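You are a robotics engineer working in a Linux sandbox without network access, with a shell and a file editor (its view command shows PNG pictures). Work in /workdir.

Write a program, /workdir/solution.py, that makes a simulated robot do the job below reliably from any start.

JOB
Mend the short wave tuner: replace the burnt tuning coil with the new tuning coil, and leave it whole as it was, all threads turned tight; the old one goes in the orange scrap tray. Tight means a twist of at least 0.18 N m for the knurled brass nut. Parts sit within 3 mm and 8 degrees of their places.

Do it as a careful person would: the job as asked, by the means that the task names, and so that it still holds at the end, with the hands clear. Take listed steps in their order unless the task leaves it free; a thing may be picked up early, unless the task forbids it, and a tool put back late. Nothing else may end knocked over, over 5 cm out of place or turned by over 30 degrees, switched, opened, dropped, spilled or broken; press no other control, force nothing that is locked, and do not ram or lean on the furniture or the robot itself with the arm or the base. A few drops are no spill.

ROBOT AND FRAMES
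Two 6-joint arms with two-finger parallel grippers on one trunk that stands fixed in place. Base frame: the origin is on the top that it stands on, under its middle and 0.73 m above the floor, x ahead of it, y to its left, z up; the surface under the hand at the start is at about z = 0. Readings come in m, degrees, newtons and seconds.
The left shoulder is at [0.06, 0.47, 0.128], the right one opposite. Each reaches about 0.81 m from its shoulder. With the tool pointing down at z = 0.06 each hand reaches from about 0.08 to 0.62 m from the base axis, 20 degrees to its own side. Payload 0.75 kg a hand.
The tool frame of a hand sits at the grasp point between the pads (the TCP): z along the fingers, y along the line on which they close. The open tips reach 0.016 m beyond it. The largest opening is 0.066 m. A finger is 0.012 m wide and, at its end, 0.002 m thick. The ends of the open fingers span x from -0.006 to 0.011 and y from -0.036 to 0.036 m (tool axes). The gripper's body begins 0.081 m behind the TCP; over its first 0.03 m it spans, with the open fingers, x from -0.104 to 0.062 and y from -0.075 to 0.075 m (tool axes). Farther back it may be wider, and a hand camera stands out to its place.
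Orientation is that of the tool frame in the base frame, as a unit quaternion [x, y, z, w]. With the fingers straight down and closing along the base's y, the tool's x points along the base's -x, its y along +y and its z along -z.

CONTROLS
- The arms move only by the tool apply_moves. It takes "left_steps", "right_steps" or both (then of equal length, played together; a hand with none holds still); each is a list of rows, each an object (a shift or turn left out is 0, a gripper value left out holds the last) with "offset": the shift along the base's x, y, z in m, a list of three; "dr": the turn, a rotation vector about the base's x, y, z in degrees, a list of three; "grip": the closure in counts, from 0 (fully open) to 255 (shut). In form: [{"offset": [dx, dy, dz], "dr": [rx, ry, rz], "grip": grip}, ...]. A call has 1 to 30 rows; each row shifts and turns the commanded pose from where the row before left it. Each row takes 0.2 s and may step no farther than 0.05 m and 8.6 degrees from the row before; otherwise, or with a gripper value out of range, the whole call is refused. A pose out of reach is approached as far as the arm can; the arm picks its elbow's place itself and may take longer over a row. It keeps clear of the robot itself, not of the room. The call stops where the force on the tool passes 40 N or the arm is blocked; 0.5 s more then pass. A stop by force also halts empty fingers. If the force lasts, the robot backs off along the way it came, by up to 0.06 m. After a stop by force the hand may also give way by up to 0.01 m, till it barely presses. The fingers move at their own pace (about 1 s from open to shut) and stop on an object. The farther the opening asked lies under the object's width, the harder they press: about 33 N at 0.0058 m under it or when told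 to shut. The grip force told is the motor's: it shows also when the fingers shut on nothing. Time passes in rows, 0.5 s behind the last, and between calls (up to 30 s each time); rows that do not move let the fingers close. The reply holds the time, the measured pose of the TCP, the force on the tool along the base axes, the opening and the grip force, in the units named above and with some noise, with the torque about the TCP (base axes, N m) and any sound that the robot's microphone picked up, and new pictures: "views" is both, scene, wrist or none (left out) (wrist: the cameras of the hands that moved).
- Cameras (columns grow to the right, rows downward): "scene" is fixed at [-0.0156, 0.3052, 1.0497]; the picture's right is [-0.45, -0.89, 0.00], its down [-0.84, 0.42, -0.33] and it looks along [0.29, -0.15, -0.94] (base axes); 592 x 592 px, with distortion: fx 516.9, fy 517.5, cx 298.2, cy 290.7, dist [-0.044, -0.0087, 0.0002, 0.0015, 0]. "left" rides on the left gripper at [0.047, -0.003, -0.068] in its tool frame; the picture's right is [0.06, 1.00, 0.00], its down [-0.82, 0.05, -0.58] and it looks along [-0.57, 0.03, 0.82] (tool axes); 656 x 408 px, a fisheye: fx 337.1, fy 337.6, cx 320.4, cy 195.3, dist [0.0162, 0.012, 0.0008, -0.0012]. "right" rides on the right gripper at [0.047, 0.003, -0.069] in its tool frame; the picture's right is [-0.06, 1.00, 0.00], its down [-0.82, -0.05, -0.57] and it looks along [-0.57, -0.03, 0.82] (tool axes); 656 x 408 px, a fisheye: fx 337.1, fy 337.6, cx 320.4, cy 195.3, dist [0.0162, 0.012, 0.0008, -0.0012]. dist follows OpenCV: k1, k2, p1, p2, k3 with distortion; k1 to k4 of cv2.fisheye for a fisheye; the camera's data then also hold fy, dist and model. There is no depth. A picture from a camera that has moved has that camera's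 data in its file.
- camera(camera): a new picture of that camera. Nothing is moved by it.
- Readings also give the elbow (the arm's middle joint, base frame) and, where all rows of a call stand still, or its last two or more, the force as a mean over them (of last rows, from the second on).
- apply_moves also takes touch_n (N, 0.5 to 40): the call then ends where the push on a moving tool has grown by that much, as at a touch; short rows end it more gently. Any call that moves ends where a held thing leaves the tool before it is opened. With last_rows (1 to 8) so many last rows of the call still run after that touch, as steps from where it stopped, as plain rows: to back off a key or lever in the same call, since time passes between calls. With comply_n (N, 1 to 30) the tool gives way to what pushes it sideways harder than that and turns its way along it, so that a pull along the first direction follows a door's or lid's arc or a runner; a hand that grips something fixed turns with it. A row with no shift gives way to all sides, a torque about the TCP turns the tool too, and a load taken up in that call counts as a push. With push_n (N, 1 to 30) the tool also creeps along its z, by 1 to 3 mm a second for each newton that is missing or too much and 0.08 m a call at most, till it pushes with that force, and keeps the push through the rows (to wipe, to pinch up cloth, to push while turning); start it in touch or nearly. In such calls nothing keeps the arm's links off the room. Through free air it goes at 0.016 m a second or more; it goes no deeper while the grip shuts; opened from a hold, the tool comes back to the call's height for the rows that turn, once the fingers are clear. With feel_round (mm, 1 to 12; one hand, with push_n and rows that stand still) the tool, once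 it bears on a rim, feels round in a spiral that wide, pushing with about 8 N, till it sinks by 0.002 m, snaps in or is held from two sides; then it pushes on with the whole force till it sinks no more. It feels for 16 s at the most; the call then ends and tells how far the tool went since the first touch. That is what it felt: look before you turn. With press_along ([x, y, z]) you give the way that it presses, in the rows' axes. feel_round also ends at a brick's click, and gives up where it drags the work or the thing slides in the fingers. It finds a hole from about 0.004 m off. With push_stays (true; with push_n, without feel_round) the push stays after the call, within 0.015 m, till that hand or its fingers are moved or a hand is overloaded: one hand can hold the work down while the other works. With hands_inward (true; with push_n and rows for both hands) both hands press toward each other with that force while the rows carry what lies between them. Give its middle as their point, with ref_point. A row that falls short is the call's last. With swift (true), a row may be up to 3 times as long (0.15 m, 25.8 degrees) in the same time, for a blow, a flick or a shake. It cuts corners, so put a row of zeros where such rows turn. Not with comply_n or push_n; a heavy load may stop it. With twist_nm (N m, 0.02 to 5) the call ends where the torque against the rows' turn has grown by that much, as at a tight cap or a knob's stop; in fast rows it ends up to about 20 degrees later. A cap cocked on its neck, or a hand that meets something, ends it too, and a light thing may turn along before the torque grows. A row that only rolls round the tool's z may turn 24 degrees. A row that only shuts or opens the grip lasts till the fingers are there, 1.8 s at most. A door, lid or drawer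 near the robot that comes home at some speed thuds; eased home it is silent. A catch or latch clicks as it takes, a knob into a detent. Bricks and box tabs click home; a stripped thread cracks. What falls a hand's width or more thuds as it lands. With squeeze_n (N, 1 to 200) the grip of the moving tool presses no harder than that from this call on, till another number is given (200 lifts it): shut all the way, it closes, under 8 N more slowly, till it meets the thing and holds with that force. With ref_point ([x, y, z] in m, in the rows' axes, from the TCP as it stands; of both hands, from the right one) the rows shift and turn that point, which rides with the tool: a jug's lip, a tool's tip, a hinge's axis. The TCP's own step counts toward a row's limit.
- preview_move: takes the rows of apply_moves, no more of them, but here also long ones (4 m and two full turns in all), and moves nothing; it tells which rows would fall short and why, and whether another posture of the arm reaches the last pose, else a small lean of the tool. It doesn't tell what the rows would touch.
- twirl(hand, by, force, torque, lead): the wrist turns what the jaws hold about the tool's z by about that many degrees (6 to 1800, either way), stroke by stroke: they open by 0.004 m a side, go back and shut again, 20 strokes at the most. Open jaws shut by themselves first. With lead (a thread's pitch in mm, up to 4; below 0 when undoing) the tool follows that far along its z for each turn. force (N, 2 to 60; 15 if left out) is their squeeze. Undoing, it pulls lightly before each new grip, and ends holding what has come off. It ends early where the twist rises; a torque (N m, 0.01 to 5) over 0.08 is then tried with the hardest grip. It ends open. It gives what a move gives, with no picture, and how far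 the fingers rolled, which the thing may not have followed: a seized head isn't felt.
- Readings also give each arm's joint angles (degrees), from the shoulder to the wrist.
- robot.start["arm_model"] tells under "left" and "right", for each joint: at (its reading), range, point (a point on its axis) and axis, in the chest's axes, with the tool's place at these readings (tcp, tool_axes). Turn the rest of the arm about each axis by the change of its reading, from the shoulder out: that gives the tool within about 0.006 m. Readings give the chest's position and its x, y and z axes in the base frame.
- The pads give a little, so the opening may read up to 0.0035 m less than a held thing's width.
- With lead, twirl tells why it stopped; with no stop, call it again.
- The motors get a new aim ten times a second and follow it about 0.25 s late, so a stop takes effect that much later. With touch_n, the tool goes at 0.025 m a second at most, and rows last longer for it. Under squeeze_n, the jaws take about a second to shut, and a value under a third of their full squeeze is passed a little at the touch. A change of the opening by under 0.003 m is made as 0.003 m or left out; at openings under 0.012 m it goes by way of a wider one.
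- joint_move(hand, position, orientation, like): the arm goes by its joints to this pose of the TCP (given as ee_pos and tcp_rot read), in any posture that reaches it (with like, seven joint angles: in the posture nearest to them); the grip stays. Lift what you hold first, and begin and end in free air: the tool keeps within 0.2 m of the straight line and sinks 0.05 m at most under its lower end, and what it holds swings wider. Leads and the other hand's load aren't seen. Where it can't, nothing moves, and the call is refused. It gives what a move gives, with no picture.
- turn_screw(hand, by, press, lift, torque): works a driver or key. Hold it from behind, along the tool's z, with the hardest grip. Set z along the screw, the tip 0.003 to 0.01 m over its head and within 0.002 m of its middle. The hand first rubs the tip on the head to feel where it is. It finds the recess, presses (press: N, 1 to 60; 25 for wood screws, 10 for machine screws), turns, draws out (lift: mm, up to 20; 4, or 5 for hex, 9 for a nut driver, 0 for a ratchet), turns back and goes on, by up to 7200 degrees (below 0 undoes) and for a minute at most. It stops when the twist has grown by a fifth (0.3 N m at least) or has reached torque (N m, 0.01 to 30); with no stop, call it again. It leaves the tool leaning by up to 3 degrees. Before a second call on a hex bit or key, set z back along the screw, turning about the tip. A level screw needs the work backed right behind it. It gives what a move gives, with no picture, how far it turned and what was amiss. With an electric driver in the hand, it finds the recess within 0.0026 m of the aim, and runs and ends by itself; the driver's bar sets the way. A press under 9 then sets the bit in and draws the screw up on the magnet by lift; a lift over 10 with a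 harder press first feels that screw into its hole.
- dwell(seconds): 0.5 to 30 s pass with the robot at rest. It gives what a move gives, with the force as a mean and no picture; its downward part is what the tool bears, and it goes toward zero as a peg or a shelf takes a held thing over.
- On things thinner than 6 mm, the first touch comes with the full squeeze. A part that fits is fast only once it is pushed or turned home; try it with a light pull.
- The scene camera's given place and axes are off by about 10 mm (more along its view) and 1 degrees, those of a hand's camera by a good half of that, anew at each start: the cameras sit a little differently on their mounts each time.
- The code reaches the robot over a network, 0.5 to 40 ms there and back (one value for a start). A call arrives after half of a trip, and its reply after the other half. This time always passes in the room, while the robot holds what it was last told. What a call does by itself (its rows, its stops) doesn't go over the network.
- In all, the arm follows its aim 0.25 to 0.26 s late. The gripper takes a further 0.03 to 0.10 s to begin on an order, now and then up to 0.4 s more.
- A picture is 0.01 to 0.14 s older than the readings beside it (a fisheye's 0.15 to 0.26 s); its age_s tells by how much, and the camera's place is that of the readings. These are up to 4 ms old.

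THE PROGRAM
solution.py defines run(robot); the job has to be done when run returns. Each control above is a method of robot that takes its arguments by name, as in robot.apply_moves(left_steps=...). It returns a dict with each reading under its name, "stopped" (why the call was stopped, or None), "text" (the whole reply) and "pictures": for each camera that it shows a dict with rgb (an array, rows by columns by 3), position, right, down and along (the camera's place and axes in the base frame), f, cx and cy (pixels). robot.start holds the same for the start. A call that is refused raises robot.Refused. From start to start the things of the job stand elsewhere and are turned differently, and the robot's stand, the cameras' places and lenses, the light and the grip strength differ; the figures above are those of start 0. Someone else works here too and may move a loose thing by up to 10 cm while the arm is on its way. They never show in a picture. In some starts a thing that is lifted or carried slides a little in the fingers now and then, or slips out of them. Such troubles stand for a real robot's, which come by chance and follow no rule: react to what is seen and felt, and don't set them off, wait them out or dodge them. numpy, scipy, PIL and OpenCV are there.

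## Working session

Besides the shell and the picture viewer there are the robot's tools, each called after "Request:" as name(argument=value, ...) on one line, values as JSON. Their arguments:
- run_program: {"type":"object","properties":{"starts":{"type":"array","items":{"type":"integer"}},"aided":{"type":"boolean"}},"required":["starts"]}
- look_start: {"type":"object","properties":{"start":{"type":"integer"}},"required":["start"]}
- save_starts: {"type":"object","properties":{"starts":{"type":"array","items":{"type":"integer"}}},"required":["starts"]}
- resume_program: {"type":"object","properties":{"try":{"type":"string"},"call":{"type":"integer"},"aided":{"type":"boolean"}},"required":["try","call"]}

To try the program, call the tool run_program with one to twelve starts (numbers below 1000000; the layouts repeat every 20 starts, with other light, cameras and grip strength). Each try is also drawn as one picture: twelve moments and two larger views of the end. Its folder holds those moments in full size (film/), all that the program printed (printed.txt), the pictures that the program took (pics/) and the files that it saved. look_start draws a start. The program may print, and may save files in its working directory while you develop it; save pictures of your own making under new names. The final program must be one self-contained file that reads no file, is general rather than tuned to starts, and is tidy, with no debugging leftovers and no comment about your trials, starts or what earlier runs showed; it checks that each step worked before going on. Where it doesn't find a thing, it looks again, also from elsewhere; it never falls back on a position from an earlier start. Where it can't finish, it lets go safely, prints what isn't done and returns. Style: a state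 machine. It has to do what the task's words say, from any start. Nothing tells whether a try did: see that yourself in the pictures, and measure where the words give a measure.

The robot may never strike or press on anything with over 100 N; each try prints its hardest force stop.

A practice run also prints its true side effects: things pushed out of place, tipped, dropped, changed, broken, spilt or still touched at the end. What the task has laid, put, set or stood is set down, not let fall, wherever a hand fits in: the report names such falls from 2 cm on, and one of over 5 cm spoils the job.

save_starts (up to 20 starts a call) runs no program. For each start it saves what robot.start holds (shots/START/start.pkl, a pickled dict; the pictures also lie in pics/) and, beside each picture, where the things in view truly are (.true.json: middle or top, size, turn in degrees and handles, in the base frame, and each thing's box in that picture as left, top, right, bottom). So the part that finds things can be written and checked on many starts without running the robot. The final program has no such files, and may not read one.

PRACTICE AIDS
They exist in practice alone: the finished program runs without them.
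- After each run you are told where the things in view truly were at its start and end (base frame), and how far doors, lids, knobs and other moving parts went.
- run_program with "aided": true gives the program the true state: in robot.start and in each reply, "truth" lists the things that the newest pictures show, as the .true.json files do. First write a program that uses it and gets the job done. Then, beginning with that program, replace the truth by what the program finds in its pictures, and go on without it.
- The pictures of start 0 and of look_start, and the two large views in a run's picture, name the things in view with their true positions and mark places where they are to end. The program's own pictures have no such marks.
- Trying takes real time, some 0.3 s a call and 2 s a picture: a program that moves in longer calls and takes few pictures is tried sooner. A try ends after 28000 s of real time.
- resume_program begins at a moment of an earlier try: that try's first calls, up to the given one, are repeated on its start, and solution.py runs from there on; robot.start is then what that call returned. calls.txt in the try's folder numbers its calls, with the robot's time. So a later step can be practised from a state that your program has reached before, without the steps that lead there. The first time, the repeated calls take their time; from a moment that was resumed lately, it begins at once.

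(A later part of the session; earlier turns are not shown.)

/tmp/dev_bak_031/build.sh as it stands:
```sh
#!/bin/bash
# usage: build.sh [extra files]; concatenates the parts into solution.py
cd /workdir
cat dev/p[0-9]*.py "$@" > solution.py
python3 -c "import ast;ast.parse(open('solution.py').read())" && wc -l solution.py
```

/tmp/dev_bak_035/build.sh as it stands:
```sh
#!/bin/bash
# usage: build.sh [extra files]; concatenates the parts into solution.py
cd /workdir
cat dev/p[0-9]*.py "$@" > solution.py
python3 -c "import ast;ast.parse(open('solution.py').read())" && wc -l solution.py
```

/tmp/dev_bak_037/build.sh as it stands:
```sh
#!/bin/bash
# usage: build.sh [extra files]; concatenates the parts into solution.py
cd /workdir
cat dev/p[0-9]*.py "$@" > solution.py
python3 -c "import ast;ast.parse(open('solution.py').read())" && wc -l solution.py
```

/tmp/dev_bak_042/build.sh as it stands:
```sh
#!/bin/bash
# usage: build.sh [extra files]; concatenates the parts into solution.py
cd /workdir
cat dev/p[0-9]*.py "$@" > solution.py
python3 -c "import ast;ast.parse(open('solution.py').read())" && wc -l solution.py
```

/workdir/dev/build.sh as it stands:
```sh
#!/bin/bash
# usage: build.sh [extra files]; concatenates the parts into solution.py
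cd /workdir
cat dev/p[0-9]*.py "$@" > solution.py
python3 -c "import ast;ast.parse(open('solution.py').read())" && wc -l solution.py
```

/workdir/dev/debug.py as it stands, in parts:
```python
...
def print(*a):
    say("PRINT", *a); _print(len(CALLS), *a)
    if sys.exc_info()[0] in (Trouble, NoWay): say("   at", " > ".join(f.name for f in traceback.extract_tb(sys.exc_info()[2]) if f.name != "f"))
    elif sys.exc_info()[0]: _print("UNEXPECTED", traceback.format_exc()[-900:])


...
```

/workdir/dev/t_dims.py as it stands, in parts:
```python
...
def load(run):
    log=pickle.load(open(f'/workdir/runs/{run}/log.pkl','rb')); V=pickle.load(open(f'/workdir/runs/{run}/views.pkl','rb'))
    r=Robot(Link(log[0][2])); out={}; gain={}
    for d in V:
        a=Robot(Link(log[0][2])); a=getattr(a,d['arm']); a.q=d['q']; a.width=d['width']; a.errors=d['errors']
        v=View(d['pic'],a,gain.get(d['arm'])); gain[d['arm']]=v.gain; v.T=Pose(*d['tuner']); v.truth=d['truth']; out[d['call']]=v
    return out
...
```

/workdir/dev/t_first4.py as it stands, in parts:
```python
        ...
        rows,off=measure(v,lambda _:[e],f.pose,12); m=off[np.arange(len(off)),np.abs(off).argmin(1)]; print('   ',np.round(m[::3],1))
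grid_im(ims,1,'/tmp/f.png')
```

```bash
cd /workdir && md5sum solution.py && cp solution.py dev/solution_061.bak
python3 dev/t_ends.py 061; ls runs/061_start2187/pics | grep png | tr '\n' ' '; ls runs/061_start2187/film
```

```text
f224ed3f7a9ff27fb74dc5b9a17d19f4  solution.py
000_left.png 000_right.png 000_scene.png 001_left.png 002_right.png 007_left.png 011_left.png 015_left.png 020_right.png 023_right.png 027_right.png 031_right.png 035_left.png 039_left.png 044_left.png 057_left.png 070_left.png 080_left.png 097_left.png 1011_left.png 1036_left.png 109_left.png 123_left.png 136_left.png 154_left.png 170_left.png 190_left.png 194_left.png 206_left.png 209_left.png 214_right.png 229_right.png 232_right.png 242_right.png 246_left.png 260_left.png 278_left.png 283_right.png 287_right.png 302_right.png 307_right.png 317_right.png 322_left.png 326_left.png 340_left.png 344_left.png 348_left.png 359_left.png 372_left.png 375_left.png 380_left.png 387_left.png 410_right.png 413_right.png 425_right.png 428_right.png 432_right.png 442_right.png 456_left.png 459_left.png 463_left.png 474_left.png 477_left.png 481_left.png 516_left.png 551_left.png 594_left.png 607_left.png 615_left.png 619_left.png 633_left.png 681_left.png 730_left.png 761_left.png 807_left.png 851_left.png 897_left.png 942_left.png 991_left.png 00_0s.png
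01_38s.png
02_87s.png
03_127s.png
04_180s.png
05_258s.png
06_405s.png
07_553s.png
08_681s.png
09_798s.png
10_981s.png
11_1106s.png
```

View /tmp/ends.png

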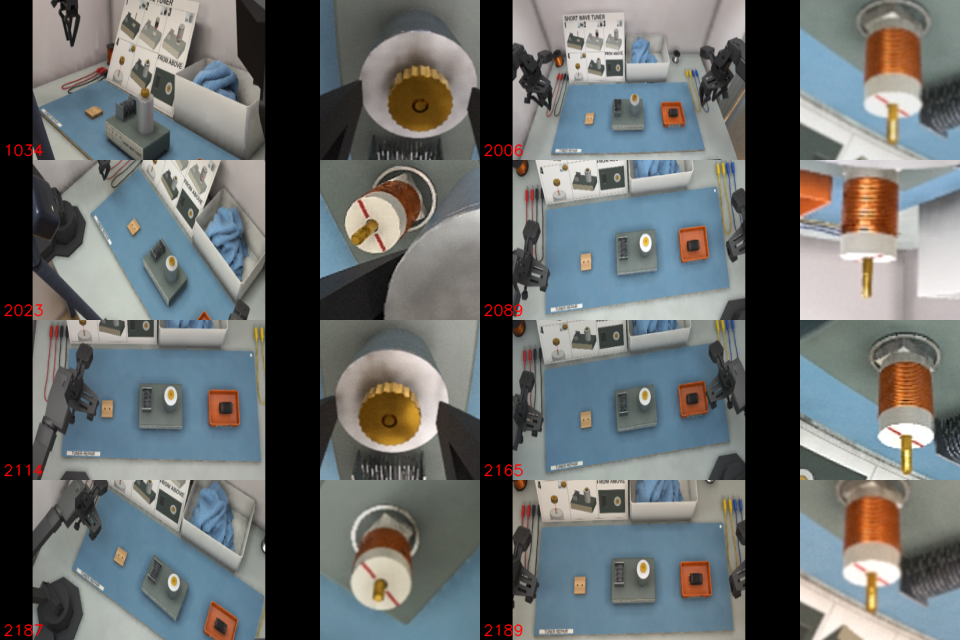

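View /workdir/runs/061_start2187/film.png

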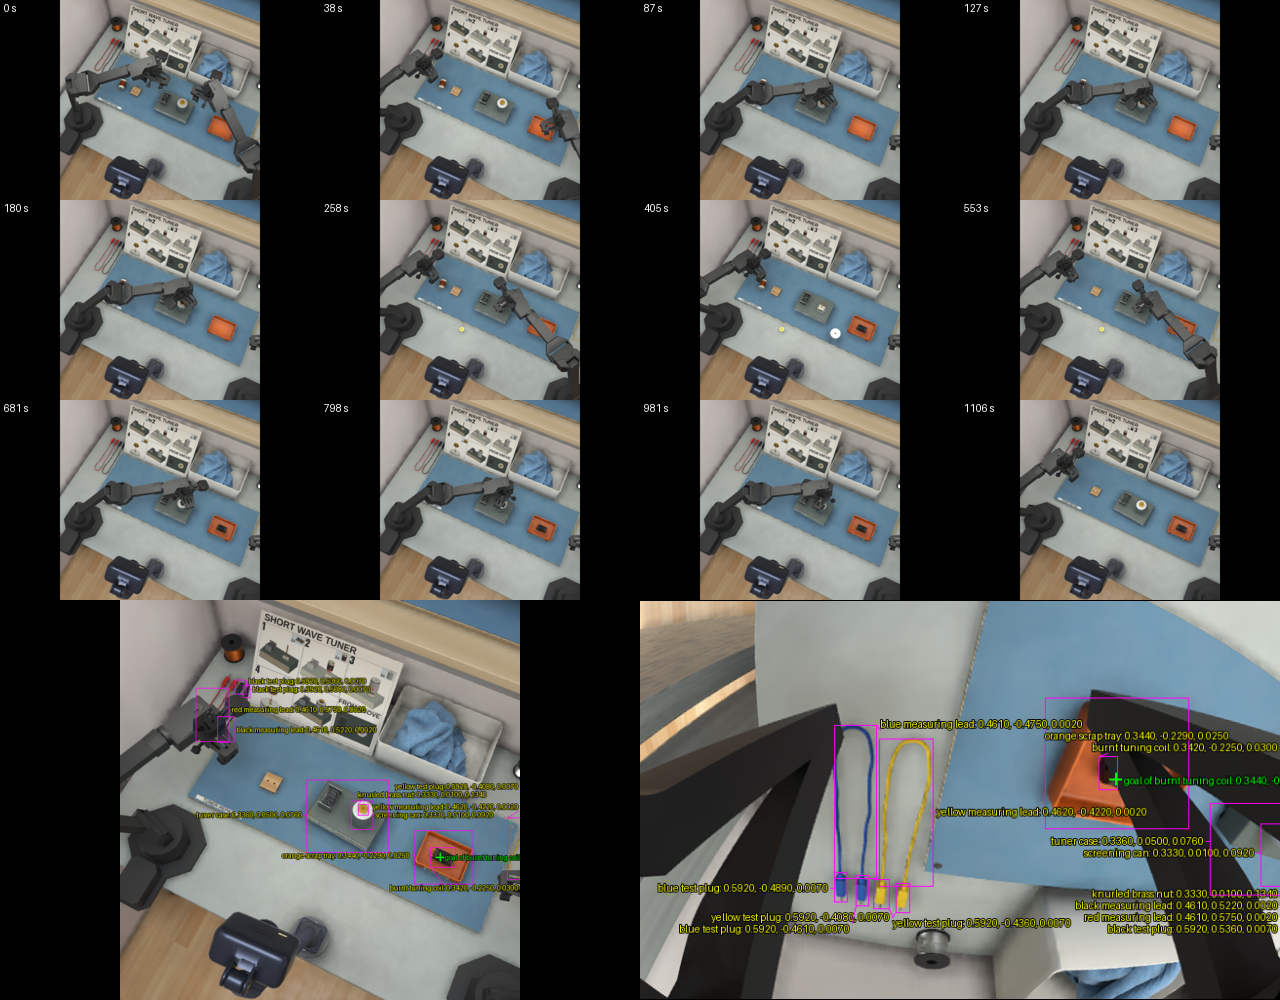

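```bash
cd /workdir && python3 - <<'E'
import cv2,glob,numpy as np
fs=sorted(glob.glob('runs/061_start2187/film/*.png')); ims=[cv2.imread(f) for f in fs]; h,w=ims[0].shape[:2]; print(h,w)
out=[]
ref=cv2.Canny(cv2.resize(ims[1][int(.42*h):int(.64*h),int(.45*w):int(.70*w)],(320,280),interpolation=cv2.INTER_CUBIC),25,60)
for f,im in list(zip(fs,ims))[4:]:
    c=cv2.resize(im[int(.42*h):int(.64*h),int(.45*w):int(.70*w)],(320,280),interpolation=cv2.INTER_CUBIC); c[ref>0]=(0,0,255); cv2.putText(c,f.split('_')[-1],(5,20),0,.6,(0,255,255),2); out.append(c)
cv2.imwrite('/tmp/f.png',np.vstack([np.hstack(out[:4]),np.hstack(out[4:8])]))
E
awk '$4=="camera"{printf "%s:%s ",$1,$2}' runs/061_start2187/calls.txt
```

```text
400 640
1:0.1 2:1.9 6:9.3 9:12.8 12:18.1 16:25.6 19:29.1 22:34.2 25:38.1 29:43.0 32:47.9 36:51.9 47:64.0 58:74.6 66:88.4 80:108.8 90:124.7 102:142.6 113:159.6 128:180.9 143:202.4 161:225.1 164:232.6 175:245.0 178:249.2 182:257.6 196:274.8 199:279.7 208:290.4 212:297.4 225:321.0 241:344.4 246:352.4 250:360.0 264:377.0 268:386.2 278:400.4 282:404.9 286:411.6 299:426.5 303:435.5 307:439.8 317:449.9 330:469.0 333:471.8 337:475.8 344:484.6 366:511.3 369:515.5 380:528.5 383:533.0 387:538.8 397:548.9 410:566.3 413:570.8 417:575.8 427:586.8 430:592.6 434:596.6 468:634.7 502:672.8 543:718.4 556:731.8 564:739.8 568:744.2 581:758.6 628:798.8 676:840.8 707:868.1 752:906.4 795:942.3 840:981.1 885:1019.6 933:1059.6 953:1078.5 977:1102.6 
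```

View /tmp/f.png

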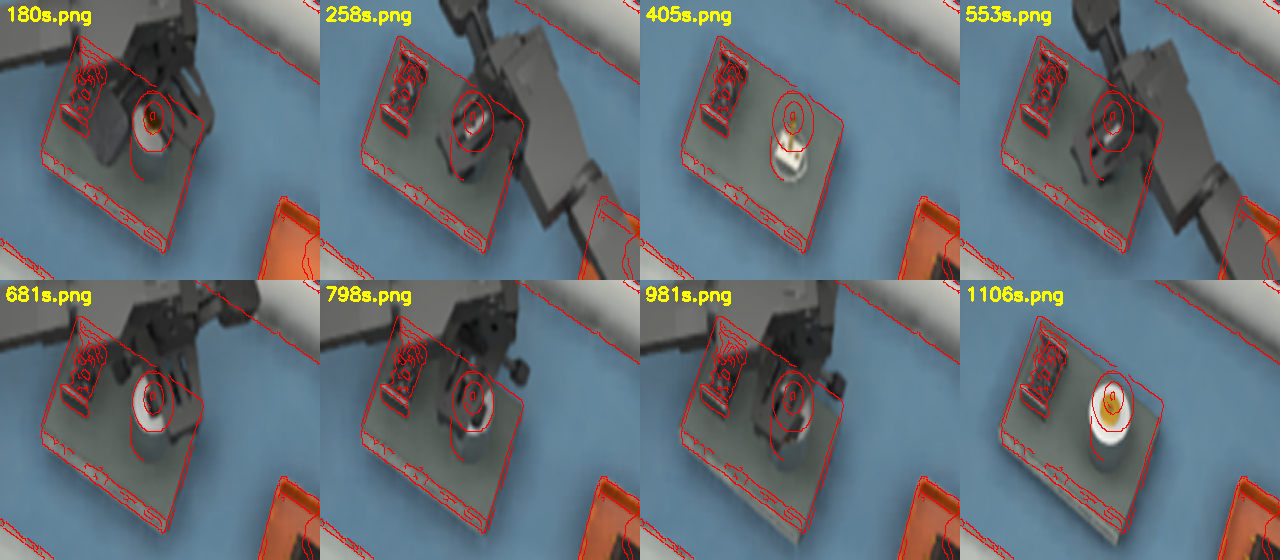

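```bash
cd /workdir && dev/build.sh dev/debug.py && sed -n '/    def feel(self, arm, rise/,$p' dev/p2_arm.py
```

```text
2446 solution.py
    def feel(self, arm, rise, point=np.zeros(3)):
        """Lightly raises or lowers the tool's `point`; tells whether nothing held it back.

        Only the shoulder moves, so that no sticking joint can send the point astray.
        """
        way, goal, moved = np.sign(rise), (arm.tool @ point)[2] + rise, np.inf
        for _ in range(8 + int(abs(rise) / (2 * MM))):
            tool, joints, axes = arm.true_chain(arm.q)
            left = way * (goal - (tool @ point)[2])
            rate = way * arm.jacobian(tool @ point, joints, axes)[2, SHOULDER]
            lead = np.sign(rate) * arm.slack[SHOULDER] - arm.band[SHOULDER]
            if left < 0.7 * MM:
                return True
            if moved < 0.7 * MM and not -LIGHT_PULL < arm.upthrust < LIGHT_PUSH and way * arm.upthrust < 0:
                break
            step = min(left + 0.5 * MM, 2 * MM) / rate + np.sign(rate) * max(0, -lead) * 0.7
            if not self.shift_aim(arm, np.eye(6)[SHOULDER] * step, 3):
                break
            moved = way * (arm.tool @ point - tool @ point)[2]
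        return False

    def roll(self, arm, angle, step=20 * DEG):
        """Turns the tool clockwise about its own axis, by the last joint alone."""
        return self.shift_aim(arm, np.eye(6)[5] * arm.clockwise * angle, int(abs(angle) / step) + 1)
```

Request:
run_program(starts=[2187], aided=true)

```text
start 2187: the program ran to its end; ended at 997 s after 876 calls; force stops 0; side effects: none; picture: runs/062_start2187/film.png
truly, at the start (base frame, m): screening can middle [0.345, 0.01, 0.092], turned -90.0 degrees; new tuning coil middle [0.346, 0.378, 0.026], turned 179.0 degrees; knurled brass nut middle [0.345, 0.01, 0.134], turned -90.0 degrees; orange scrap tray top [0.345, -0.23, 0.014], turned -90.0 degrees; tuner case middle [0.345, 0.05, 0.076], turned -90.0 degrees; orange scrap tray middle [0.345, -0.23, 0.025], turned -90.0 degrees; tuner repair board middle [0.365, 0.05, 0.01], turned -90.0 degrees; blue antistatic t-shirt middle [0.635, -0.068, 0.049], its own corners (two of the hem, then the upper outer ends) [[0.543, -0.076, 0.01], [0.645, -0.048, 0.007], [0.554, -0.196, 0.017], [0.567, -0.008, 0.006]], the middle of its top edge [0.743, -0.099, 0.01], 12% lying open; tuner leaflet middle [0.645, 0.278, 0.133], turned -90.0 degrees; washing basket middle [0.643, -0.09, 0.06], turned -90.0 degrees; yellow measuring lead middle [0.462, -0.422, 0.002]
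truly, at the end (base frame, m): screening can middle [0.343, 0.011, 0.092], turned -90.0 degrees; knurled brass nut middle [0.343, 0.011, 0.134], turned -66.0 degrees; burnt tuning coil middle [0.341, -0.231, 0.03], turned 0.0 degrees; orange scrap tray top [0.345, -0.229, 0.014], turned -90.0 degrees; orange scrap tray middle [0.345, -0.229, 0.025], turned -90.0 degrees; yellow measuring lead middle [0.462, -0.422, 0.002]; blue measuring lead middle [0.461, -0.475, 0.002]; black measuring lead middle [0.461, 0.522, 0.002]; red measuring lead middle [0.461, 0.575, 0.002]; yellow test plug middle [0.592, -0.408, 0.007], turned -90.0 degrees; yellow test plug middle [0.592, -0.436, 0.007], turned -90.0 degrees; blue test plug middle [0.592, -0.461, 0.007], turned -90.0 degrees; tuner case middle [0.343, 0.051, 0.076], turned -91.0 degrees; blue test plug middle [0.592, -0.489, 0.007], turned -90.0 degrees; black test plug middle [0.592, 0.508, 0.007], turned -90.0 degrees; black test plug middle [0.592, 0.536, 0.007], turned -90.0 degrees
868 After 6.2 turns the nut took 0.28 N m, and 0.36 in a new grip.
876 The tuner is mended.
```

```bash
cd /workdir && dev/build.sh && md5sum solution.py dev/solution_061.bak && python3 - <<'E'
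import cv2,json,numpy as np
d='runs/061_start2187/pics/'; out=[]
for n in (633,681,730,761,807,851,897,942):
    im=cv2.imread(f'{d}{n:03d}_left.png'); j=json.load(open(f'{d}{n:03d}_left.json')); print(n,np.round(np.array(j['position'])*1e3,1),np.round(j['along'],3))
    im=im[:300,120:540].copy(); cv2.putText(im,str(n),(5,20),0,.6,(0,255,255),2); out.append(cv2.resize(im,(320,229)))
cv2.imwrite('/tmp/f.png',np.vstack([np.hstack(out[:4]),np.hstack(out[4:])]))
E
sed -n 674,712p runs/061_start2187/calls.txt | awk '{printf "%s:%s:%s ",$1,$2,$4}'; echo; grep -n "STATE tighten_nut" runs/062_start2187/log.txt; awk '/STATE tighten_nut/{f=1} f' runs/062_start2187/log.txt | grep -B1 -E "gripped|exert \[0. 0. 0" | grep -v "^--" | cut -c1-110 | head -40
```

```text
2334 solution.py
f224ed3f7a9ff27fb74dc5b9a17d19f4  solution.py
f224ed3f7a9ff27fb74dc5b9a17d19f4  dev/solution_061.bak
633 [345.  -37.5 224.3] [-0.014  0.544 -0.839]
681 [341.6 -35.1 233.3] [-0.023  0.557 -0.83 ]
730 [340.2 -35.8 228.4] [-0.024  0.564 -0.825]
761 [337.5 -38.  232.6] [-0.035  0.547 -0.836]
807 [333.1 -34.5 228. ] [-0.023  0.562 -0.826]
851 [335.  -37.2 223.8] [-0.024  0.567 -0.823]
897 [333.1 -35.5 225.8] [-0.012  0.552 -0.834]
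942 [333.  -35.4 222.9] [-0.028  0.566 -0.824]
674:839.7:apply_moves 675:840.8:dwell 676:840.8:camera 677:842.1:apply_moves 678:843.3:apply_moves 679:844.4:apply_moves 680:845.5:apply_moves 681:846.6:apply_moves 682:847.5:apply_moves 683:848.8:apply_moves 684:849.5:apply_moves 685:850.2:apply_moves 686:850.9:apply_moves 687:851.6:apply_moves 688:852.3:apply_moves 689:853.0:apply_moves 690:853.8:apply_moves 691:854.5:apply_moves 692:855.3:apply_moves 693:856.0:apply_moves 694:856.7:apply_moves 695:857.5:apply_moves 696:858.2:apply_moves 697:858.9:apply_moves 698:859.6:apply_moves 699:860.3:apply_moves 700:861.0:apply_moves 701:861.7:apply_moves 702:862.6:apply_moves 703:863.7:apply_moves 704:864.8:apply_moves 705:866.9:apply_moves 706:868.0:dwell 707:868.1:camera 708:869.4:apply_moves 709:870.5:apply_moves 710:871.8:apply_moves 711:872.9:apply_moves 712:874.2:apply_moves 
299: 490 STATE tighten_nut
 502   settle 7 [ 1.3 -0.2 -0.9  0.2  0.1  0.3]
 503 gripped l w 23.7 up 1.1 tw -0.00 load [ -0.4   0.7 146.4]
 504   exert [0. 0. 0.] l w 23.7 up 0.0 tw 0.03 load [ -0.3   0.7 146.8]
 513   settle 4 [ 0.2  0.1  1.3 -0.1 -0.  -0. ]
 514 gripped l w 24.9 up 0.7 tw 0.03 load [ -0.3   1.6 146.6]
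 548   roll 9.0 l w 23.7 up 3.7 tw 0.08 load [ -1.5   0.7 145.5]
 549   exert [0. 0. 0.] l w 23.7 up -9.4 tw -0.04 load [ -1.6   0.8 145.6]
 556   settle 2 [-0.4 -0.3  0.9 -1.1 -0.3  0.1]
 557 gripped l w 25.2 up 0.9 tw -0.02 load [ -0.1   2.  146.1]
 591   roll 9.0 l w 25.2 up -0.6 tw 0.05 load [ -1.8   1.2 145.9]
 592   exert [0. 0. 0.] l w 25.2 up -6.2 tw 0.01 load [ -1.9   1.2 145.9]
 599   settle 2 [-0.1 -0.6  0.1  0.2  0.2  0.1]
 600 gripped l w 24.0 up 1.8 tw 0.09 load [ -0.3   0.4 145.5]
 634   roll 9.0 l w 23.7 up 2.0 tw 0.10 load [ -0.2   0.5 144.6]
 635   exert [0. 0. 0.] l w 23.7 up -1.0 tw 0.00 load [ -0.3   0.5 144.6]
 644   settle 4 [-0.3  0.7  0.2 -0.1 -0.1  0.2]
 645 gripped l w 25.2 up 1.5 tw 0.02 load [ -0.3  -0.9 144.1]
 679   roll 9.0 l w 23.7 up 0.5 tw 0.06 load [  2.6  -1.1 143.6]
 680   exert [0. 0. 0.] l w 23.7 up -3.6 tw 0.01 load [  2.5  -1.1 143.7]
 693   settle 8 [ 0.8 -0.5 -0.7 -0.8 -0.7  0.3]
 694 gripped l w 25.2 up 0.5 tw 0.10 load [ -0.3   0.9 143.8]
 728   roll 9.0 l w 25.2 up -0.3 tw 0.11 load [ -0.7   0.4 143.3]
 729   exert [0. 0. 0.] l w 25.2 up -7.7 tw 0.01 load [ -1.6   0.6 143.8]
 738   settle 4 [ 0.7 -0.6 -0.6  0.6  0.4  0.2]
 739 gripped l w 23.4 up 1.3 tw -0.08 load [ -0.7   0.3 142.4]
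 774   roll 9.0 l w 23.4 up 1.7 tw 0.09 load [ -0.9   0.5 141.8]
 775   exert [0. 0. 0.] l w 23.4 up -7.1 tw -0.08 load [ -1.    0.6 141.8]
 783   settle 3 [ 0.7 -0.   0.9 -0.2 -0.3  0. ]
 784 gripped l w 25.2 up -0.7 tw 0.03 load [ -0.3   1.2 141.6]
 819   roll 9.0 l w 25.2 up 3.4 tw 0.07 load [ -1.3   0.9 140.5]
 820   exert [0. 0. 0.] l w 25.2 up 0.1 tw -0.00 load [ -1.4   0.8 140.6]
 826   settle 1 [-0.2  0.6 -0.7 -0.7 -0.4 -0.1]
 827 gripped l w 24.3 up 0.0 tw 0.00 load [ -0.3  -0.5 141.4]
 851   roll 1.0 l w 23.7 up 0.4 tw 0.36 load [ -0.4   2.9 141. ]
 852   exert [0. 0. 0.] l w 23.7 up -4.4 tw 0.04 load [ -0.4   2.7 141.2]
 864   settle 7 [ 0.1  0.1 -1.   1.   0.7 -0.2]
 865 gripped l w 24.0 up -0.4 tw 0.09 load [ -0.4  -0.4 140.8]
 868 PRINT After 6.2 turns the nut took 0.28 N m, and 0.36 in a new grip.
 869   exert [0. 0. 0.] l w 24.0 up 1.0 tw 0.10 load [ -0.4  -0.3 140.8]
```

View /tmp/f.png

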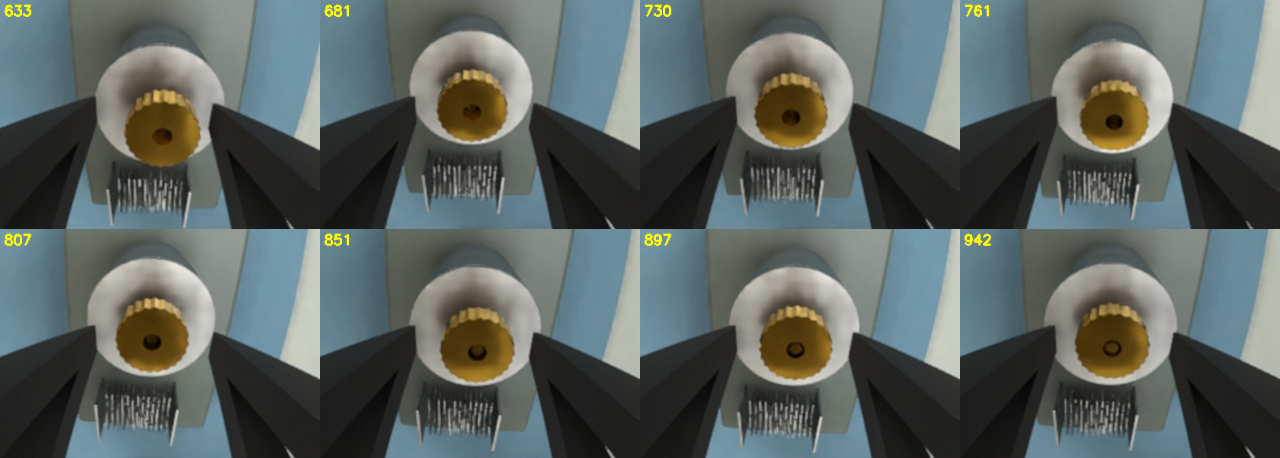

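Request:
run_program(starts=[1040,1041,1042,1043,1044,1045,1046,1047,1048,1049], aided=false)

```text
start 1040: the program ran to its end; ended at 958 s after 811 calls; force stops 0; side effects: none; picture: runs/063_start1040/film.png
truly, at the start (base frame, m): screening can middle [0.345, 0.06, 0.092], turned -90.0 degrees; new tuning coil middle [0.284, 0.272, 0.026], turned -174.0 degrees; knurled brass nut middle [0.345, 0.06, 0.134], turned -90.0 degrees; orange scrap tray top [0.345, -0.18, 0.014], turned -90.0 degrees; orange scrap tray middle [0.345, -0.18, 0.025], turned -90.0 degrees; tuner case middle [0.345, 0.1, 0.076], turned -90.0 degrees; tuner repair board middle [0.365, 0.1, 0.01], turned -90.0 degrees; tuner leaflet middle [0.645, 0.328, 0.133], turned -90.0 degrees; black measuring lead middle [0.461, 0.572, 0.002]; blue antistatic t-shirt middle [0.635, -0.018, 0.049], its own corners (two of the hem, then the upper outer ends) [[0.543, -0.026, 0.01], [0.645, 0.002, 0.007], [0.554, -0.146, 0.017], [0.567, 0.042, 0.006]], the middle of its top edge [0.743, -0.049, 0.01], 12% lying open; washing basket middle [0.643, -0.04, 0.06], turned -90.0 degrees; yellow measuring lead middle [0.462, -0.372, 0.002]
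truly, at the end (base frame, m): screening can middle [0.344, 0.059, 0.092], turned -91.0 degrees; knurled brass nut middle [0.344, 0.059, 0.134], turned -162.0 degrees; burnt tuning coil middle [0.344, -0.171, 0.03], turned 0.0 degrees; orange scrap tray top [0.345, -0.18, 0.014], turned -90.0 degrees; blue measuring lead middle [0.461, -0.425, 0.002]; yellow measuring lead middle [0.462, -0.372, 0.002]; orange scrap tray middle [0.345, -0.18, 0.025], turned -90.0 degrees; black measuring lead middle [0.461, 0.572, 0.002]; tuner case middle [0.345, 0.099, 0.076], turned -90.0 degrees; red measuring lead middle [0.461, 0.625, 0.002]; blue test plug middle [0.592, -0.411, 0.007], turned -90.0 degrees; yellow test plug middle [0.592, -0.386, 0.007], turned -90.0 degrees; blue test plug middle [0.592, -0.439, 0.007], turned -90.0 degrees; yellow test plug middle [0.592, -0.358, 0.007], turned -90.0 degrees; tuner repair board middle [0.365, 0.1, 0.01], turned -90.0 degrees; tuner leaflet middle [0.645, 0.328, 0.133], turned -90.0 degrees
After 6.1 turns the nut took 0.28 N m, and 0.31 in a new grip.
The tuner is mended.

start 1041: the program ran to its end; ended at 949 s after 808 calls; force stops 0; side effects: none; picture: runs/063_start1041/film.png
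truly, at the start (base frame, m): screening can middle [0.345, 0.06, 0.092], turned -90.0 degrees; new tuning coil middle [0.339, 0.415, 0.026], turned -175.0 degrees; knurled brass nut middle [0.345, 0.06, 0.134], turned -90.0 degrees; orange scrap tray top [0.345, -0.18, 0.014], turned -90.0 degrees; tuner case middle [0.345, 0.1, 0.076], turned -90.0 degrees; orange scrap tray middle [0.345, -0.18, 0.025], turned -90.0 degrees; tuner repair board middle [0.365, 0.1, 0.01], turned -90.0 degrees; tuner leaflet middle [0.645, 0.328, 0.133], turned -90.0 degrees; blue antistatic t-shirt middle [0.635, -0.018, 0.049], its own corners (two of the hem, then the upper outer ends) [[0.543, -0.026, 0.01], [0.645, 0.002, 0.007], [0.554, -0.146, 0.017], [0.567, 0.042, 0.006]], the middle of its top edge [0.743, -0.049, 0.01], 12% lying open; washing basket middle [0.643, -0.04, 0.06], turned -90.0 degrees; black measuring lead middle [0.461, 0.572, 0.002]; yellow measuring lead middle [0.462, -0.372, 0.002]
truly, at the end (base frame, m): screening can middle [0.346, 0.059, 0.092], turned -91.0 degrees; knurled brass nut middle [0.345, 0.059, 0.134], turned -64.0 degrees; burnt tuning coil middle [0.342, -0.184, 0.03], turned 180.0 degrees; orange scrap tray top [0.345, -0.181, 0.014], turned -90.0 degrees; blue measuring lead middle [0.461, -0.425, 0.002]; yellow measuring lead middle [0.462, -0.372, 0.002]; orange scrap tray middle [0.345, -0.181, 0.025], turned -90.0 degrees; black measuring lead middle [0.461, 0.572, 0.002]; tuner case middle [0.345, 0.099, 0.076], turned -90.0 degrees; red measuring lead middle [0.461, 0.625, 0.002]; blue test plug middle [0.592, -0.411, 0.007], turned -90.0 degrees; tuner repair board middle [0.365, 0.099, 0.01], turned -90.0 degrees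; yellow test plug middle [0.592, -0.386, 0.007], turned -90.0 degrees; blue test plug middle [0.592, -0.439, 0.007], turned -90.0 degrees; yellow test plug middle [0.592, -0.358, 0.007], turned -90.0 degrees; tuner leaflet middle [0.645, 0.328, 0.133], turned -90.0 degrees
After 6.0 turns the nut took 0.39 N m, and 0.41 in a new grip.
The tuner is mended.

start 1042: the program ran to its end; ended at 968 s after 827 calls; force stops 0; side effects: none; picture: runs/063_start1042/film.png
truly, at the start (base frame, m): screening can middle [0.345, -0.04, 0.092], turned -90.0 degrees; new tuning coil middle [0.265, 0.208, 0.026], turned 176.0 degrees; knurled brass nut middle [0.345, -0.04, 0.134], turned -90.0 degrees; orange scrap tray top [0.345, -0.28, 0.014], turned -90.0 degrees; tuner case middle [0.345, 0.0, 0.076], turned -90.0 degrees; orange scrap tray middle [0.345, -0.28, 0.025], turned -90.0 degrees; tuner repair board middle [0.365, 0.0, 0.01], turned -90.0 degrees; tuner leaflet middle [0.645, 0.228, 0.133], turned -90.0 degrees; blue antistatic t-shirt middle [0.635, -0.118, 0.049], its own corners (two of the hem, then the upper outer ends) [[0.543, -0.126, 0.01], [0.645, -0.098, 0.007], [0.554, -0.246, 0.017], [0.567, -0.058, 0.006]], the middle of its top edge [0.743, -0.149, 0.01], 12% lying open; washing basket middle [0.643, -0.14, 0.06], turned -90.0 degrees; yellow measuring lead middle [0.462, -0.472, 0.002]
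truly, at the end (base frame, m): screening can middle [0.345, -0.041, 0.092], turned -91.0 degrees; new tuning coil middle [0.344, -0.041, 0.088], turned 90.0 degrees; knurled brass nut middle [0.344, -0.041, 0.134], turned -122.0 degrees; burnt tuning coil middle [0.34, -0.284, 0.03], turned 0.0 degrees; orange scrap tray top [0.345, -0.281, 0.014], turned -90.0 degrees; orange scrap tray middle [0.345, -0.281, 0.025], turned -90.0 degrees; black measuring lead middle [0.461, 0.472, 0.002]; yellow measuring lead middle [0.462, -0.472, 0.002]; red measuring lead middle [0.461, 0.525, 0.002]; blue measuring lead middle [0.461, -0.525, 0.002]; yellow test plug middle [0.592, -0.458, 0.007], turned -90.0 degrees; black test plug middle [0.592, 0.458, 0.007], turned -90.0 degrees; yellow test plug middle [0.592, -0.486, 0.007], turned -90.0 degrees; black test plug middle [0.592, 0.486, 0.007], turned -90.0 degrees; blue test plug middle [0.592, -0.511, 0.007], turned -90.0 degrees; red test plug middle [0.592, 0.511, 0.007], turned -90.0 degrees
After 6.0 turns the nut took 0.29 N m, and 0.32 in a new grip.
The tuner is mended.

start 1043: the program ran to its end; ended at 973 s after 838 calls; force stops 0; side effects: none; picture: runs/063_start1043/film.png
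truly, at the start (base frame, m): screening can middle [0.345, -0.04, 0.092], turned -90.0 degrees; new tuning coil middle [0.256, 0.197, 0.026], turned -177.0 degrees; knurled brass nut middle [0.345, -0.04, 0.134], turned -90.0 degrees; orange scrap tray top [0.345, -0.28, 0.014], turned -90.0 degrees; tuner case middle [0.345, 0.0, 0.076], turned -90.0 degrees; orange scrap tray middle [0.345, -0.28, 0.025], turned -90.0 degrees; tuner repair board middle [0.365, 0.0, 0.01], turned -90.0 degrees; tuner leaflet middle [0.645, 0.228, 0.133], turned -90.0 degrees; blue antistatic t-shirt middle [0.635, -0.118, 0.049], its own corners (two of the hem, then the upper outer ends) [[0.543, -0.126, 0.01], [0.645, -0.098, 0.007], [0.554, -0.246, 0.017], [0.567, -0.058, 0.006]], the middle of its top edge [0.743, -0.149, 0.01], 12% lying open; washing basket middle [0.643, -0.14, 0.06], turned -90.0 degrees; yellow measuring lead middle [0.462, -0.472, 0.002]
truly, at the end (base frame, m): screening can middle [0.345, -0.041, 0.092], turned -91.0 degrees; new tuning coil middle [0.344, -0.041, 0.088], turned 90.0 degrees; knurled brass nut middle [0.344, -0.041, 0.134], turned -145.0 degrees; burnt tuning coil middle [0.345, -0.283, 0.03], turned -180.0 degrees; orange scrap tray top [0.345, -0.281, 0.014], turned -90.0 degrees; orange scrap tray middle [0.345, -0.281, 0.025], turned -90.0 degrees; black measuring lead middle [0.461, 0.472, 0.002]; yellow measuring lead middle [0.462, -0.472, 0.002]; red measuring lead middle [0.461, 0.525, 0.002]; blue measuring lead middle [0.461, -0.525, 0.002]; black test plug middle [0.592, 0.458, 0.007], turned -90.0 degrees; yellow test plug middle [0.592, -0.458, 0.007], turned -90.0 degrees; black test plug middle [0.592, 0.486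, 0.007], turned -90.0 degrees; yellow test plug middle [0.592, -0.486, 0.007], turned -90.0 degrees; red test plug middle [0.592, 0.511, 0.007], turned -90.0 degrees; blue test plug middle [0.592, -0.511, 0.007], turned -90.0 degrees
After 6.2 turns the nut took 0.28 N m, and 0.38 in a new grip.
The tuner is mended.

start 1044: the program ran to its end; ended at 982 s after 847 calls; force stops 0; side effects: none; picture: runs/063_start1044/film.png
truly, at the start (base frame, m): screening can middle [0.345, 0.06, 0.092], turned -90.0 degrees; new tuning coil middle [0.27, 0.275, 0.026], turned 177.0 degrees; knurled brass nut middle [0.345, 0.06, 0.134], turned -90.0 degrees; orange scrap tray top [0.345, -0.18, 0.014], turned -90.0 degrees; tuner case middle [0.345, 0.1, 0.076], turned -90.0 degrees; tuner repair board middle [0.365, 0.1, 0.01], turned -90.0 degrees; orange scrap tray middle [0.345, -0.18, 0.025], turned -90.0 degrees; tuner leaflet middle [0.645, 0.328, 0.133], turned -90.0 degrees; blue antistatic t-shirt middle [0.635, -0.018, 0.049], its own corners (two of the hem, then the upper outer ends) [[0.543, -0.026, 0.01], [0.645, 0.002, 0.007], [0.554, -0.146, 0.017], [0.567, 0.042, 0.006]], the middle of its top edge [0.743, -0.049, 0.01], 12% lying open; washing basket middle [0.643, -0.04, 0.06], turned -90.0 degrees
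truly, at the end (base frame, m): screening can middle [0.344, 0.06, 0.092], turned -90.0 degrees; knurled brass nut middle [0.344, 0.06, 0.134], turned -81.0 degrees; burnt tuning coil middle [0.344, -0.179, 0.03], turned 1.0 degrees; orange scrap tray top [0.345, -0.18, 0.014], turned -90.0 degrees; blue measuring lead middle [0.461, -0.425, 0.002]; yellow measuring lead middle [0.462, -0.372, 0.002]; orange scrap tray middle [0.345, -0.18, 0.025], turned -90.0 degrees; black measuring lead middle [0.461, 0.572, 0.002]; tuner case middle [0.344, 0.1, 0.076], turned -90.0 degrees; red measuring lead middle [0.461, 0.625, 0.002]; tuner repair board middle [0.365, 0.1, 0.01], turned -90.0 degrees; blue test plug middle [0.592, -0.411, 0.007], turned -90.0 degrees; yellow test plug middle [0.592, -0.386, 0.007], turned -90.0 degrees; blue test plug middle [0.592, -0.439, 0.007], turned -90.0 degrees; yellow test plug middle [0.592, -0.358, 0.007], turned -90.0 degrees; tuner leaflet middle [0.645, 0.328, 0.133], turned -90.0 degrees
After 6.2 turns the nut took 0.32 N m, and 0.34 in a new grip.
The tuner is mended.

start 1045: the program ran to its end; ended at 944 s after 818 calls; force stops 0; side effects: none; picture: runs/063_start1045/film.png
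truly, at the start (base frame, m): screening can middle [0.345, -0.09, 0.092], turned -90.0 degrees; new tuning coil middle [0.346, 0.277, 0.026], turned -175.0 degrees; knurled brass nut middle [0.345, -0.09, 0.134], turned -90.0 degrees; orange scrap tray top [0.345, -0.33, 0.014], turned -90.0 degrees; tuner case middle [0.345, -0.05, 0.076], turned -90.0 degrees; tuner repair board middle [0.365, -0.05, 0.01], turned -90.0 degrees; orange scrap tray middle [0.345, -0.33, 0.025], turned -90.0 degrees; tuner leaflet middle [0.645, 0.178, 0.133], turned -90.0 degrees
truly, at the end (base frame, m): screening can middle [0.344, -0.091, 0.092], turned -89.0 degrees; new tuning coil middle [0.345, -0.091, 0.088], turned 90.0 degrees; knurled brass nut middle [0.345, -0.091, 0.134], turned -141.0 degrees; burnt tuning coil middle [0.347, -0.34, 0.03], turned 0.0 degrees; orange scrap tray top [0.345, -0.331, 0.014], turned -90.0 degrees; orange scrap tray middle [0.345, -0.331, 0.025], turned -90.0 degrees; black measuring lead middle [0.461, 0.422, 0.002]; red measuring lead middle [0.461, 0.475, 0.002]; yellow measuring lead middle [0.462, -0.522, 0.002]; blue measuring lead middle [0.461, -0.575, 0.002]; black test plug middle [0.592, 0.408, 0.007], turned -90.0 degrees; black test plug middle [0.592, 0.436, 0.007], turned -90.0 degrees; red test plug middle [0.592, 0.461, 0.007], turned -90.0 degrees; red test plug middle [0.592, 0.489, 0.007], turned -90.0 degrees; yellow test plug middle [0.592, -0.508, 0.007], turned -90.0 degrees; yellow test plug middle [0.592, -0.536, 0.007], turned -90.0 degrees
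After 6.1 turns the nut took 0.37 N m, and 0.38 in a new grip.
The tuner is mended.

start 1046: the program ran to its end; ended at 1000 s after 837 calls; force stops 0; side effects: none; picture: runs/063_start1046/film.png
truly, at the start (base frame, m): screening can middle [0.345, -0.04, 0.092], turned -90.0 degrees; new tuning coil middle [0.384, 0.223, 0.026], turned 7.0 degrees; knurled brass nut middle [0.345, -0.04, 0.134], turned -90.0 degrees; orange scrap tray top [0.345, -0.28, 0.014], turned -90.0 degrees; tuner case middle [0.345, 0.0, 0.076], turned -90.0 degrees; tuner repair board middle [0.365, 0.0, 0.01], turned -90.0 degrees; orange scrap tray middle [0.345, -0.28, 0.025], turned -90.0 degrees; tuner leaflet middle [0.645, 0.228, 0.133], turned -90.0 degrees; blue antistatic t-shirt middle [0.635, -0.118, 0.049], its own corners (two of the hem, then the upper outer ends) [[0.543, -0.126, 0.01], [0.645, -0.098, 0.007], [0.554, -0.246, 0.017], [0.567, -0.058, 0.006]], the middle of its top edge [0.743, -0.149, 0.01], 12% lying open; washing basket middle [0.643, -0.14, 0.06], turned -90.0 degrees; yellow measuring lead middle [0.462, -0.472, 0.002]
truly, at the end (base frame, m): screening can middle [0.345, -0.041, 0.092], turned -90.0 degrees; new tuning coil middle [0.344, -0.041, 0.088], turned 90.0 degrees; knurled brass nut middle [0.344, -0.041, 0.134], turned 161.0 degrees; burnt tuning coil middle [0.341, -0.285, 0.03], turned -1.0 degrees; orange scrap tray top [0.345, -0.281, 0.014], turned -90.0 degrees; orange scrap tray middle [0.345, -0.281, 0.025], turned -90.0 degrees; black measuring lead middle [0.461, 0.472, 0.002]; yellow measuring lead middle [0.462, -0.472, 0.002]; red measuring lead middle [0.461, 0.525, 0.002]; blue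 measuring lead middle [0.461, -0.525, 0.002]; yellow test plug middle [0.592, -0.458, 0.007], turned -90.0 degrees; black test plug middle [0.592, 0.458, 0.007], turned -90.0 degrees; yellow test plug middle [0.592, -0.486, 0.007], turned -90.0 degrees; black test plug middle [0.592, 0.486, 0.007], turned -90.0 degrees; blue test plug middle [0.592, -0.511, 0.007], turned -90.0 degrees; red test plug middle [0.592, 0.511, 0.007], turned -90.0 degrees
Trouble in taking off the nut: the nut has left the fingers
After 6.1 turns the nut took 0.33 N m, and 0.37 in a new grip.
The tuner is mended.

start 1047: the program ran to its end; ended at 1193 s after 957 calls; force stops 0; side effects: none; picture: runs/063_start1047/film.png
truly, at the start (base frame, m): screening can middle [0.345, 0.01, 0.092], turned -90.0 degrees; new tuning coil middle [0.346, 0.378, 0.026], turned 179.0 degrees; knurled brass nut middle [0.345, 0.01, 0.134], turned -90.0 degrees; orange scrap tray top [0.345, -0.23, 0.014], turned -90.0 degrees; tuner case middle [0.345, 0.05, 0.076], turned -90.0 degrees; tuner repair board middle [0.365, 0.05, 0.01], turned -90.0 degrees; orange scrap tray middle [0.345, -0.23, 0.025], turned -90.0 degrees; tuner leaflet middle [0.645, 0.278, 0.133], turned -90.0 degrees; blue antistatic t-shirt middle [0.635, -0.068, 0.049], its own corners (two of the hem, then the upper outer ends) [[0.543, -0.076, 0.01], [0.645, -0.048, 0.007], [0.554, -0.196, 0.017], [0.567, -0.008, 0.006]], the middle of its top edge [0.743, -0.099, 0.01], 12% lying open; washing basket middle [0.643, -0.09, 0.06], turned -90.0 degrees
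truly, at the end (base frame, m): screening can middle [0.341, 0.009, 0.092], turned -89.0 degrees; knurled brass nut middle [0.341, 0.009, 0.134], turned -113.0 degrees; burnt tuning coil middle [0.342, -0.229, 0.03], turned 0.0 degrees; orange scrap tray top [0.345, -0.23, 0.014], turned -90.0 degrees; orange scrap tray middle [0.345, -0.23, 0.025], turned -90.0 degrees; yellow measuring lead middle [0.462, -0.422, 0.002]; blue measuring lead middle [0.461, -0.475, 0.002]; black measuring lead middle [0.461, 0.522, 0.002]; red measuring lead middle [0.461, 0.575, 0.002]; yellow test plug middle [0.592, -0.408, 0.007], turned -90.0 degrees; yellow test plug middle [0.592, -0.436, 0.007], turned -90.0 degrees; blue test plug middle [0.592, -0.461, 0.007], turned -90.0 degrees; black test plug middle [0.592, 0.508, 0.007], turned -90.0 degrees; blue test plug middle [0.592, -0.489, 0.007], turned -90.0 degrees; tuner case middle [0.342, 0.049, 0.076], turned -91.0 degrees; black test plug middle [0.592, 0.536, 0.007], turned -90.0 degrees
Trouble in putting the nut on the rod: the nut has left the fingers
Trouble in putting the nut on the rod: the left hand has no free way to where it has to go
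Trouble in putting the nut on the rod: the left hand has no free way to where it has to go
After 6.0 turns the nut took 0.34 N m, and 0.39 in a new grip.
The tuner is mended.

start 1048: the program ran to its end; ended at 943 s after 808 calls; force stops 0; side effects: none; picture: runs/063_start1048/film.png
truly, at the start (base frame, m): screening can middle [0.345, 0.06, 0.092], turned -90.0 degrees; new tuning coil middle [0.306, 0.268, 0.026], turned 177.0 degrees; knurled brass nut middle [0.345, 0.06, 0.134], turned -90.0 degrees; orange scrap tray top [0.345, -0.18, 0.014], turned -90.0 degrees; tuner case middle [0.345, 0.1, 0.076], turned -90.0 degrees; tuner repair board middle [0.365, 0.1, 0.01], turned -90.0 degrees; orange scrap tray middle [0.345, -0.18, 0.025], turned -90.0 degrees; tuner leaflet middle [0.645, 0.328, 0.133], turned -90.0 degrees; blue antistatic t-shirt middle [0.635, -0.018, 0.049], its own corners (two of the hem, then the upper outer ends) [[0.543, -0.026, 0.01], [0.645, 0.002, 0.007], [0.554, -0.146, 0.017], [0.567, 0.042, 0.006]], the middle of its top edge [0.743, -0.049, 0.01], 12% lying open; washing basket middle [0.643, -0.04, 0.06], turned -90.0 degrees; yellow measuring lead middle [0.462, -0.372, 0.002]
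truly, at the end (base frame, m): screening can middle [0.344, 0.059, 0.092], turned -92.0 degrees; knurled brass nut middle [0.344, 0.059, 0.134], turned -117.0 degrees; burnt tuning coil middle [0.345, -0.181, 0.03], turned 179.0 degrees; orange scrap tray top [0.345, -0.181, 0.014], turned -90.0 degrees; blue measuring lead middle [0.461, -0.425, 0.002]; yellow measuring lead middle [0.462, -0.372, 0.002]; orange scrap tray middle [0.345, -0.181, 0.025], turned -90.0 degrees; black measuring lead middle [0.461, 0.572, 0.002]; tuner case middle [0.344, 0.099, 0.076], turned -90.0 degrees; red measuring lead middle [0.461, 0.625, 0.002]; blue test plug middle [0.592, -0.411, 0.007], turned -90.0 degrees; yellow test plug middle [0.592, -0.386, 0.007], turned -90.0 degrees; tuner repair board middle [0.365, 0.099, 0.01], turned -90.0 degrees; blue test plug middle [0.592, -0.439, 0.007], turned -90.0 degrees; yellow test plug middle [0.592, -0.358, 0.007], turned -90.0 degrees; tuner leaflet middle [0.645, 0.328, 0.133], turned -90.0 degrees
After 6.0 turns the nut took 0.31 N m, and 0.30 in a new grip.
The tuner is mended.

start 1049: the program ran to its end; ended at 961 s after 814 calls; force stops 0; side effects: none; picture: runs/063_start1049/film.png
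truly, at the start (base frame, m): screening can middle [0.345, -0.04, 0.092], turned -90.0 degrees; new tuning coil middle [0.389, 0.214, 0.026], turned 176.0 degrees; knurled brass nut middle [0.345, -0.04, 0.134], turned -90.0 degrees; orange scrap tray top [0.345, -0.28, 0.014], turned -90.0 degrees; tuner case middle [0.345, 0.0, 0.076], turned -90.0 degrees; orange scrap tray middle [0.345, -0.28, 0.025], turned -90.0 degrees; tuner repair board middle [0.365, 0.0, 0.01], turned -90.0 degrees; blue antistatic t-shirt middle [0.635, -0.118, 0.049], its own corners (two of the hem, then the upper outer ends) [[0.543, -0.126, 0.01], [0.645, -0.098, 0.007], [0.554, -0.246, 0.017], [0.567, -0.058, 0.006]], the middle of its top edge [0.743, -0.149, 0.01], 12% lying open; washing basket middle [0.643, -0.14, 0.06], turned -90.0 degrees; tuner leaflet middle [0.645, 0.228, 0.133], turned -90.0 degrees
truly, at the end (base frame, m): screening can middle [0.345, -0.041, 0.092], turned -90.0 degrees; new tuning coil middle [0.345, -0.041, 0.088], turned 89.0 degrees; knurled brass nut middle [0.345, -0.041, 0.134], turned -87.0 degrees; burnt tuning coil middle [0.343, -0.281, 0.03], turned 179.0 degrees; orange scrap tray top [0.345, -0.281, 0.014], turned -90.0 degrees; orange scrap tray middle [0.345, -0.281, 0.025], turned -90.0 degrees; yellow measuring lead middle [0.462, -0.472, 0.002]; black measuring lead middle [0.461, 0.472, 0.002]; blue measuring lead middle [0.461, -0.525, 0.002]; red measuring lead middle [0.461, 0.525, 0.002]; yellow test plug middle [0.592, -0.458, 0.007], turned -90.0 degrees; black test plug middle [0.592, 0.458, 0.007], turned -90.0 degrees; yellow test plug middle [0.592, -0.486, 0.007], turned -90.0 degrees; black test plug middle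 [0.592, 0.486, 0.007], turned -90.0 degrees; blue test plug middle [0.592, -0.511, 0.007], turned -90.0 degrees; red test plug middle [0.592, 0.511, 0.007], turned -90.0 degrees
After 6.0 turns the nut took 0.29 N m, and 0.30 in a new grip.
The tuner is mended.
```

```bash
cd /workdir
md5sum solution.py; python3 dev/t_ends.py 063 && cp /tmp/ends.png /tmp/ends063.png; cat dev/t_ends2.py | head -30
```

```text
f224ed3f7a9ff27fb74dc5b9a17d19f4  solution.py
"""replay see(CAN) from the recorded state wherever the can is loose; compare the way round with the truth (upright) or list it (lying)"""
from lib import *
import multiprocessing as mp
cv2.setNumThreads(1)
def work(run):
    R=Run(run); out=[]
    for v in R.views:
        t=[x for x in v['truth'] or [] if x['name']=='screening can' and 'centre' in x]
        if v['held'] or not t or 'can' not in v['places'] or 20<t[0]['tilt']<160: continue
        job,view,_=R.at(v['call']); b=job.bench; b.board=np.array([[0.2,b.tuner.p[1]-0.4],[0.53,b.tuner.p[1]+0.48]])
        p=b.places[CAN]; up=t[0]['tilt']<90
        if norm(CAN.middle(p)-t[0]['centre'])>0.02 or not view.shows(view.project(p.p)) or norm(p.p-view.pose.p)>0.4 or abs(p.axis[2])<0.9: continue
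        if (p.axis[2]>0)!=up: p=CAN.flipped(p)
        r=[]
        for prior in (p,CAN.flipped(p)):
            b.places[CAN]=prior; q=b.see(view,CAN); r.append('none' if q is None else 'ok' if q.axis[2]*(1 if up else -1)>0.9 else 'WRONG')
        out.append(('up' if up else 'inv',*r,f"{run}:{v['call']}"))
    return out
with mp.Pool(2) as P: res=sum(P.map(work,sys.argv[1:],1),[])
stat={}
for x in res: stat.setdefault(x[:3],[]).append(x[3])
for k,s in sorted(stat.items()): print(k,len(s),s[:8] if k[1]!='ok' else '')
```

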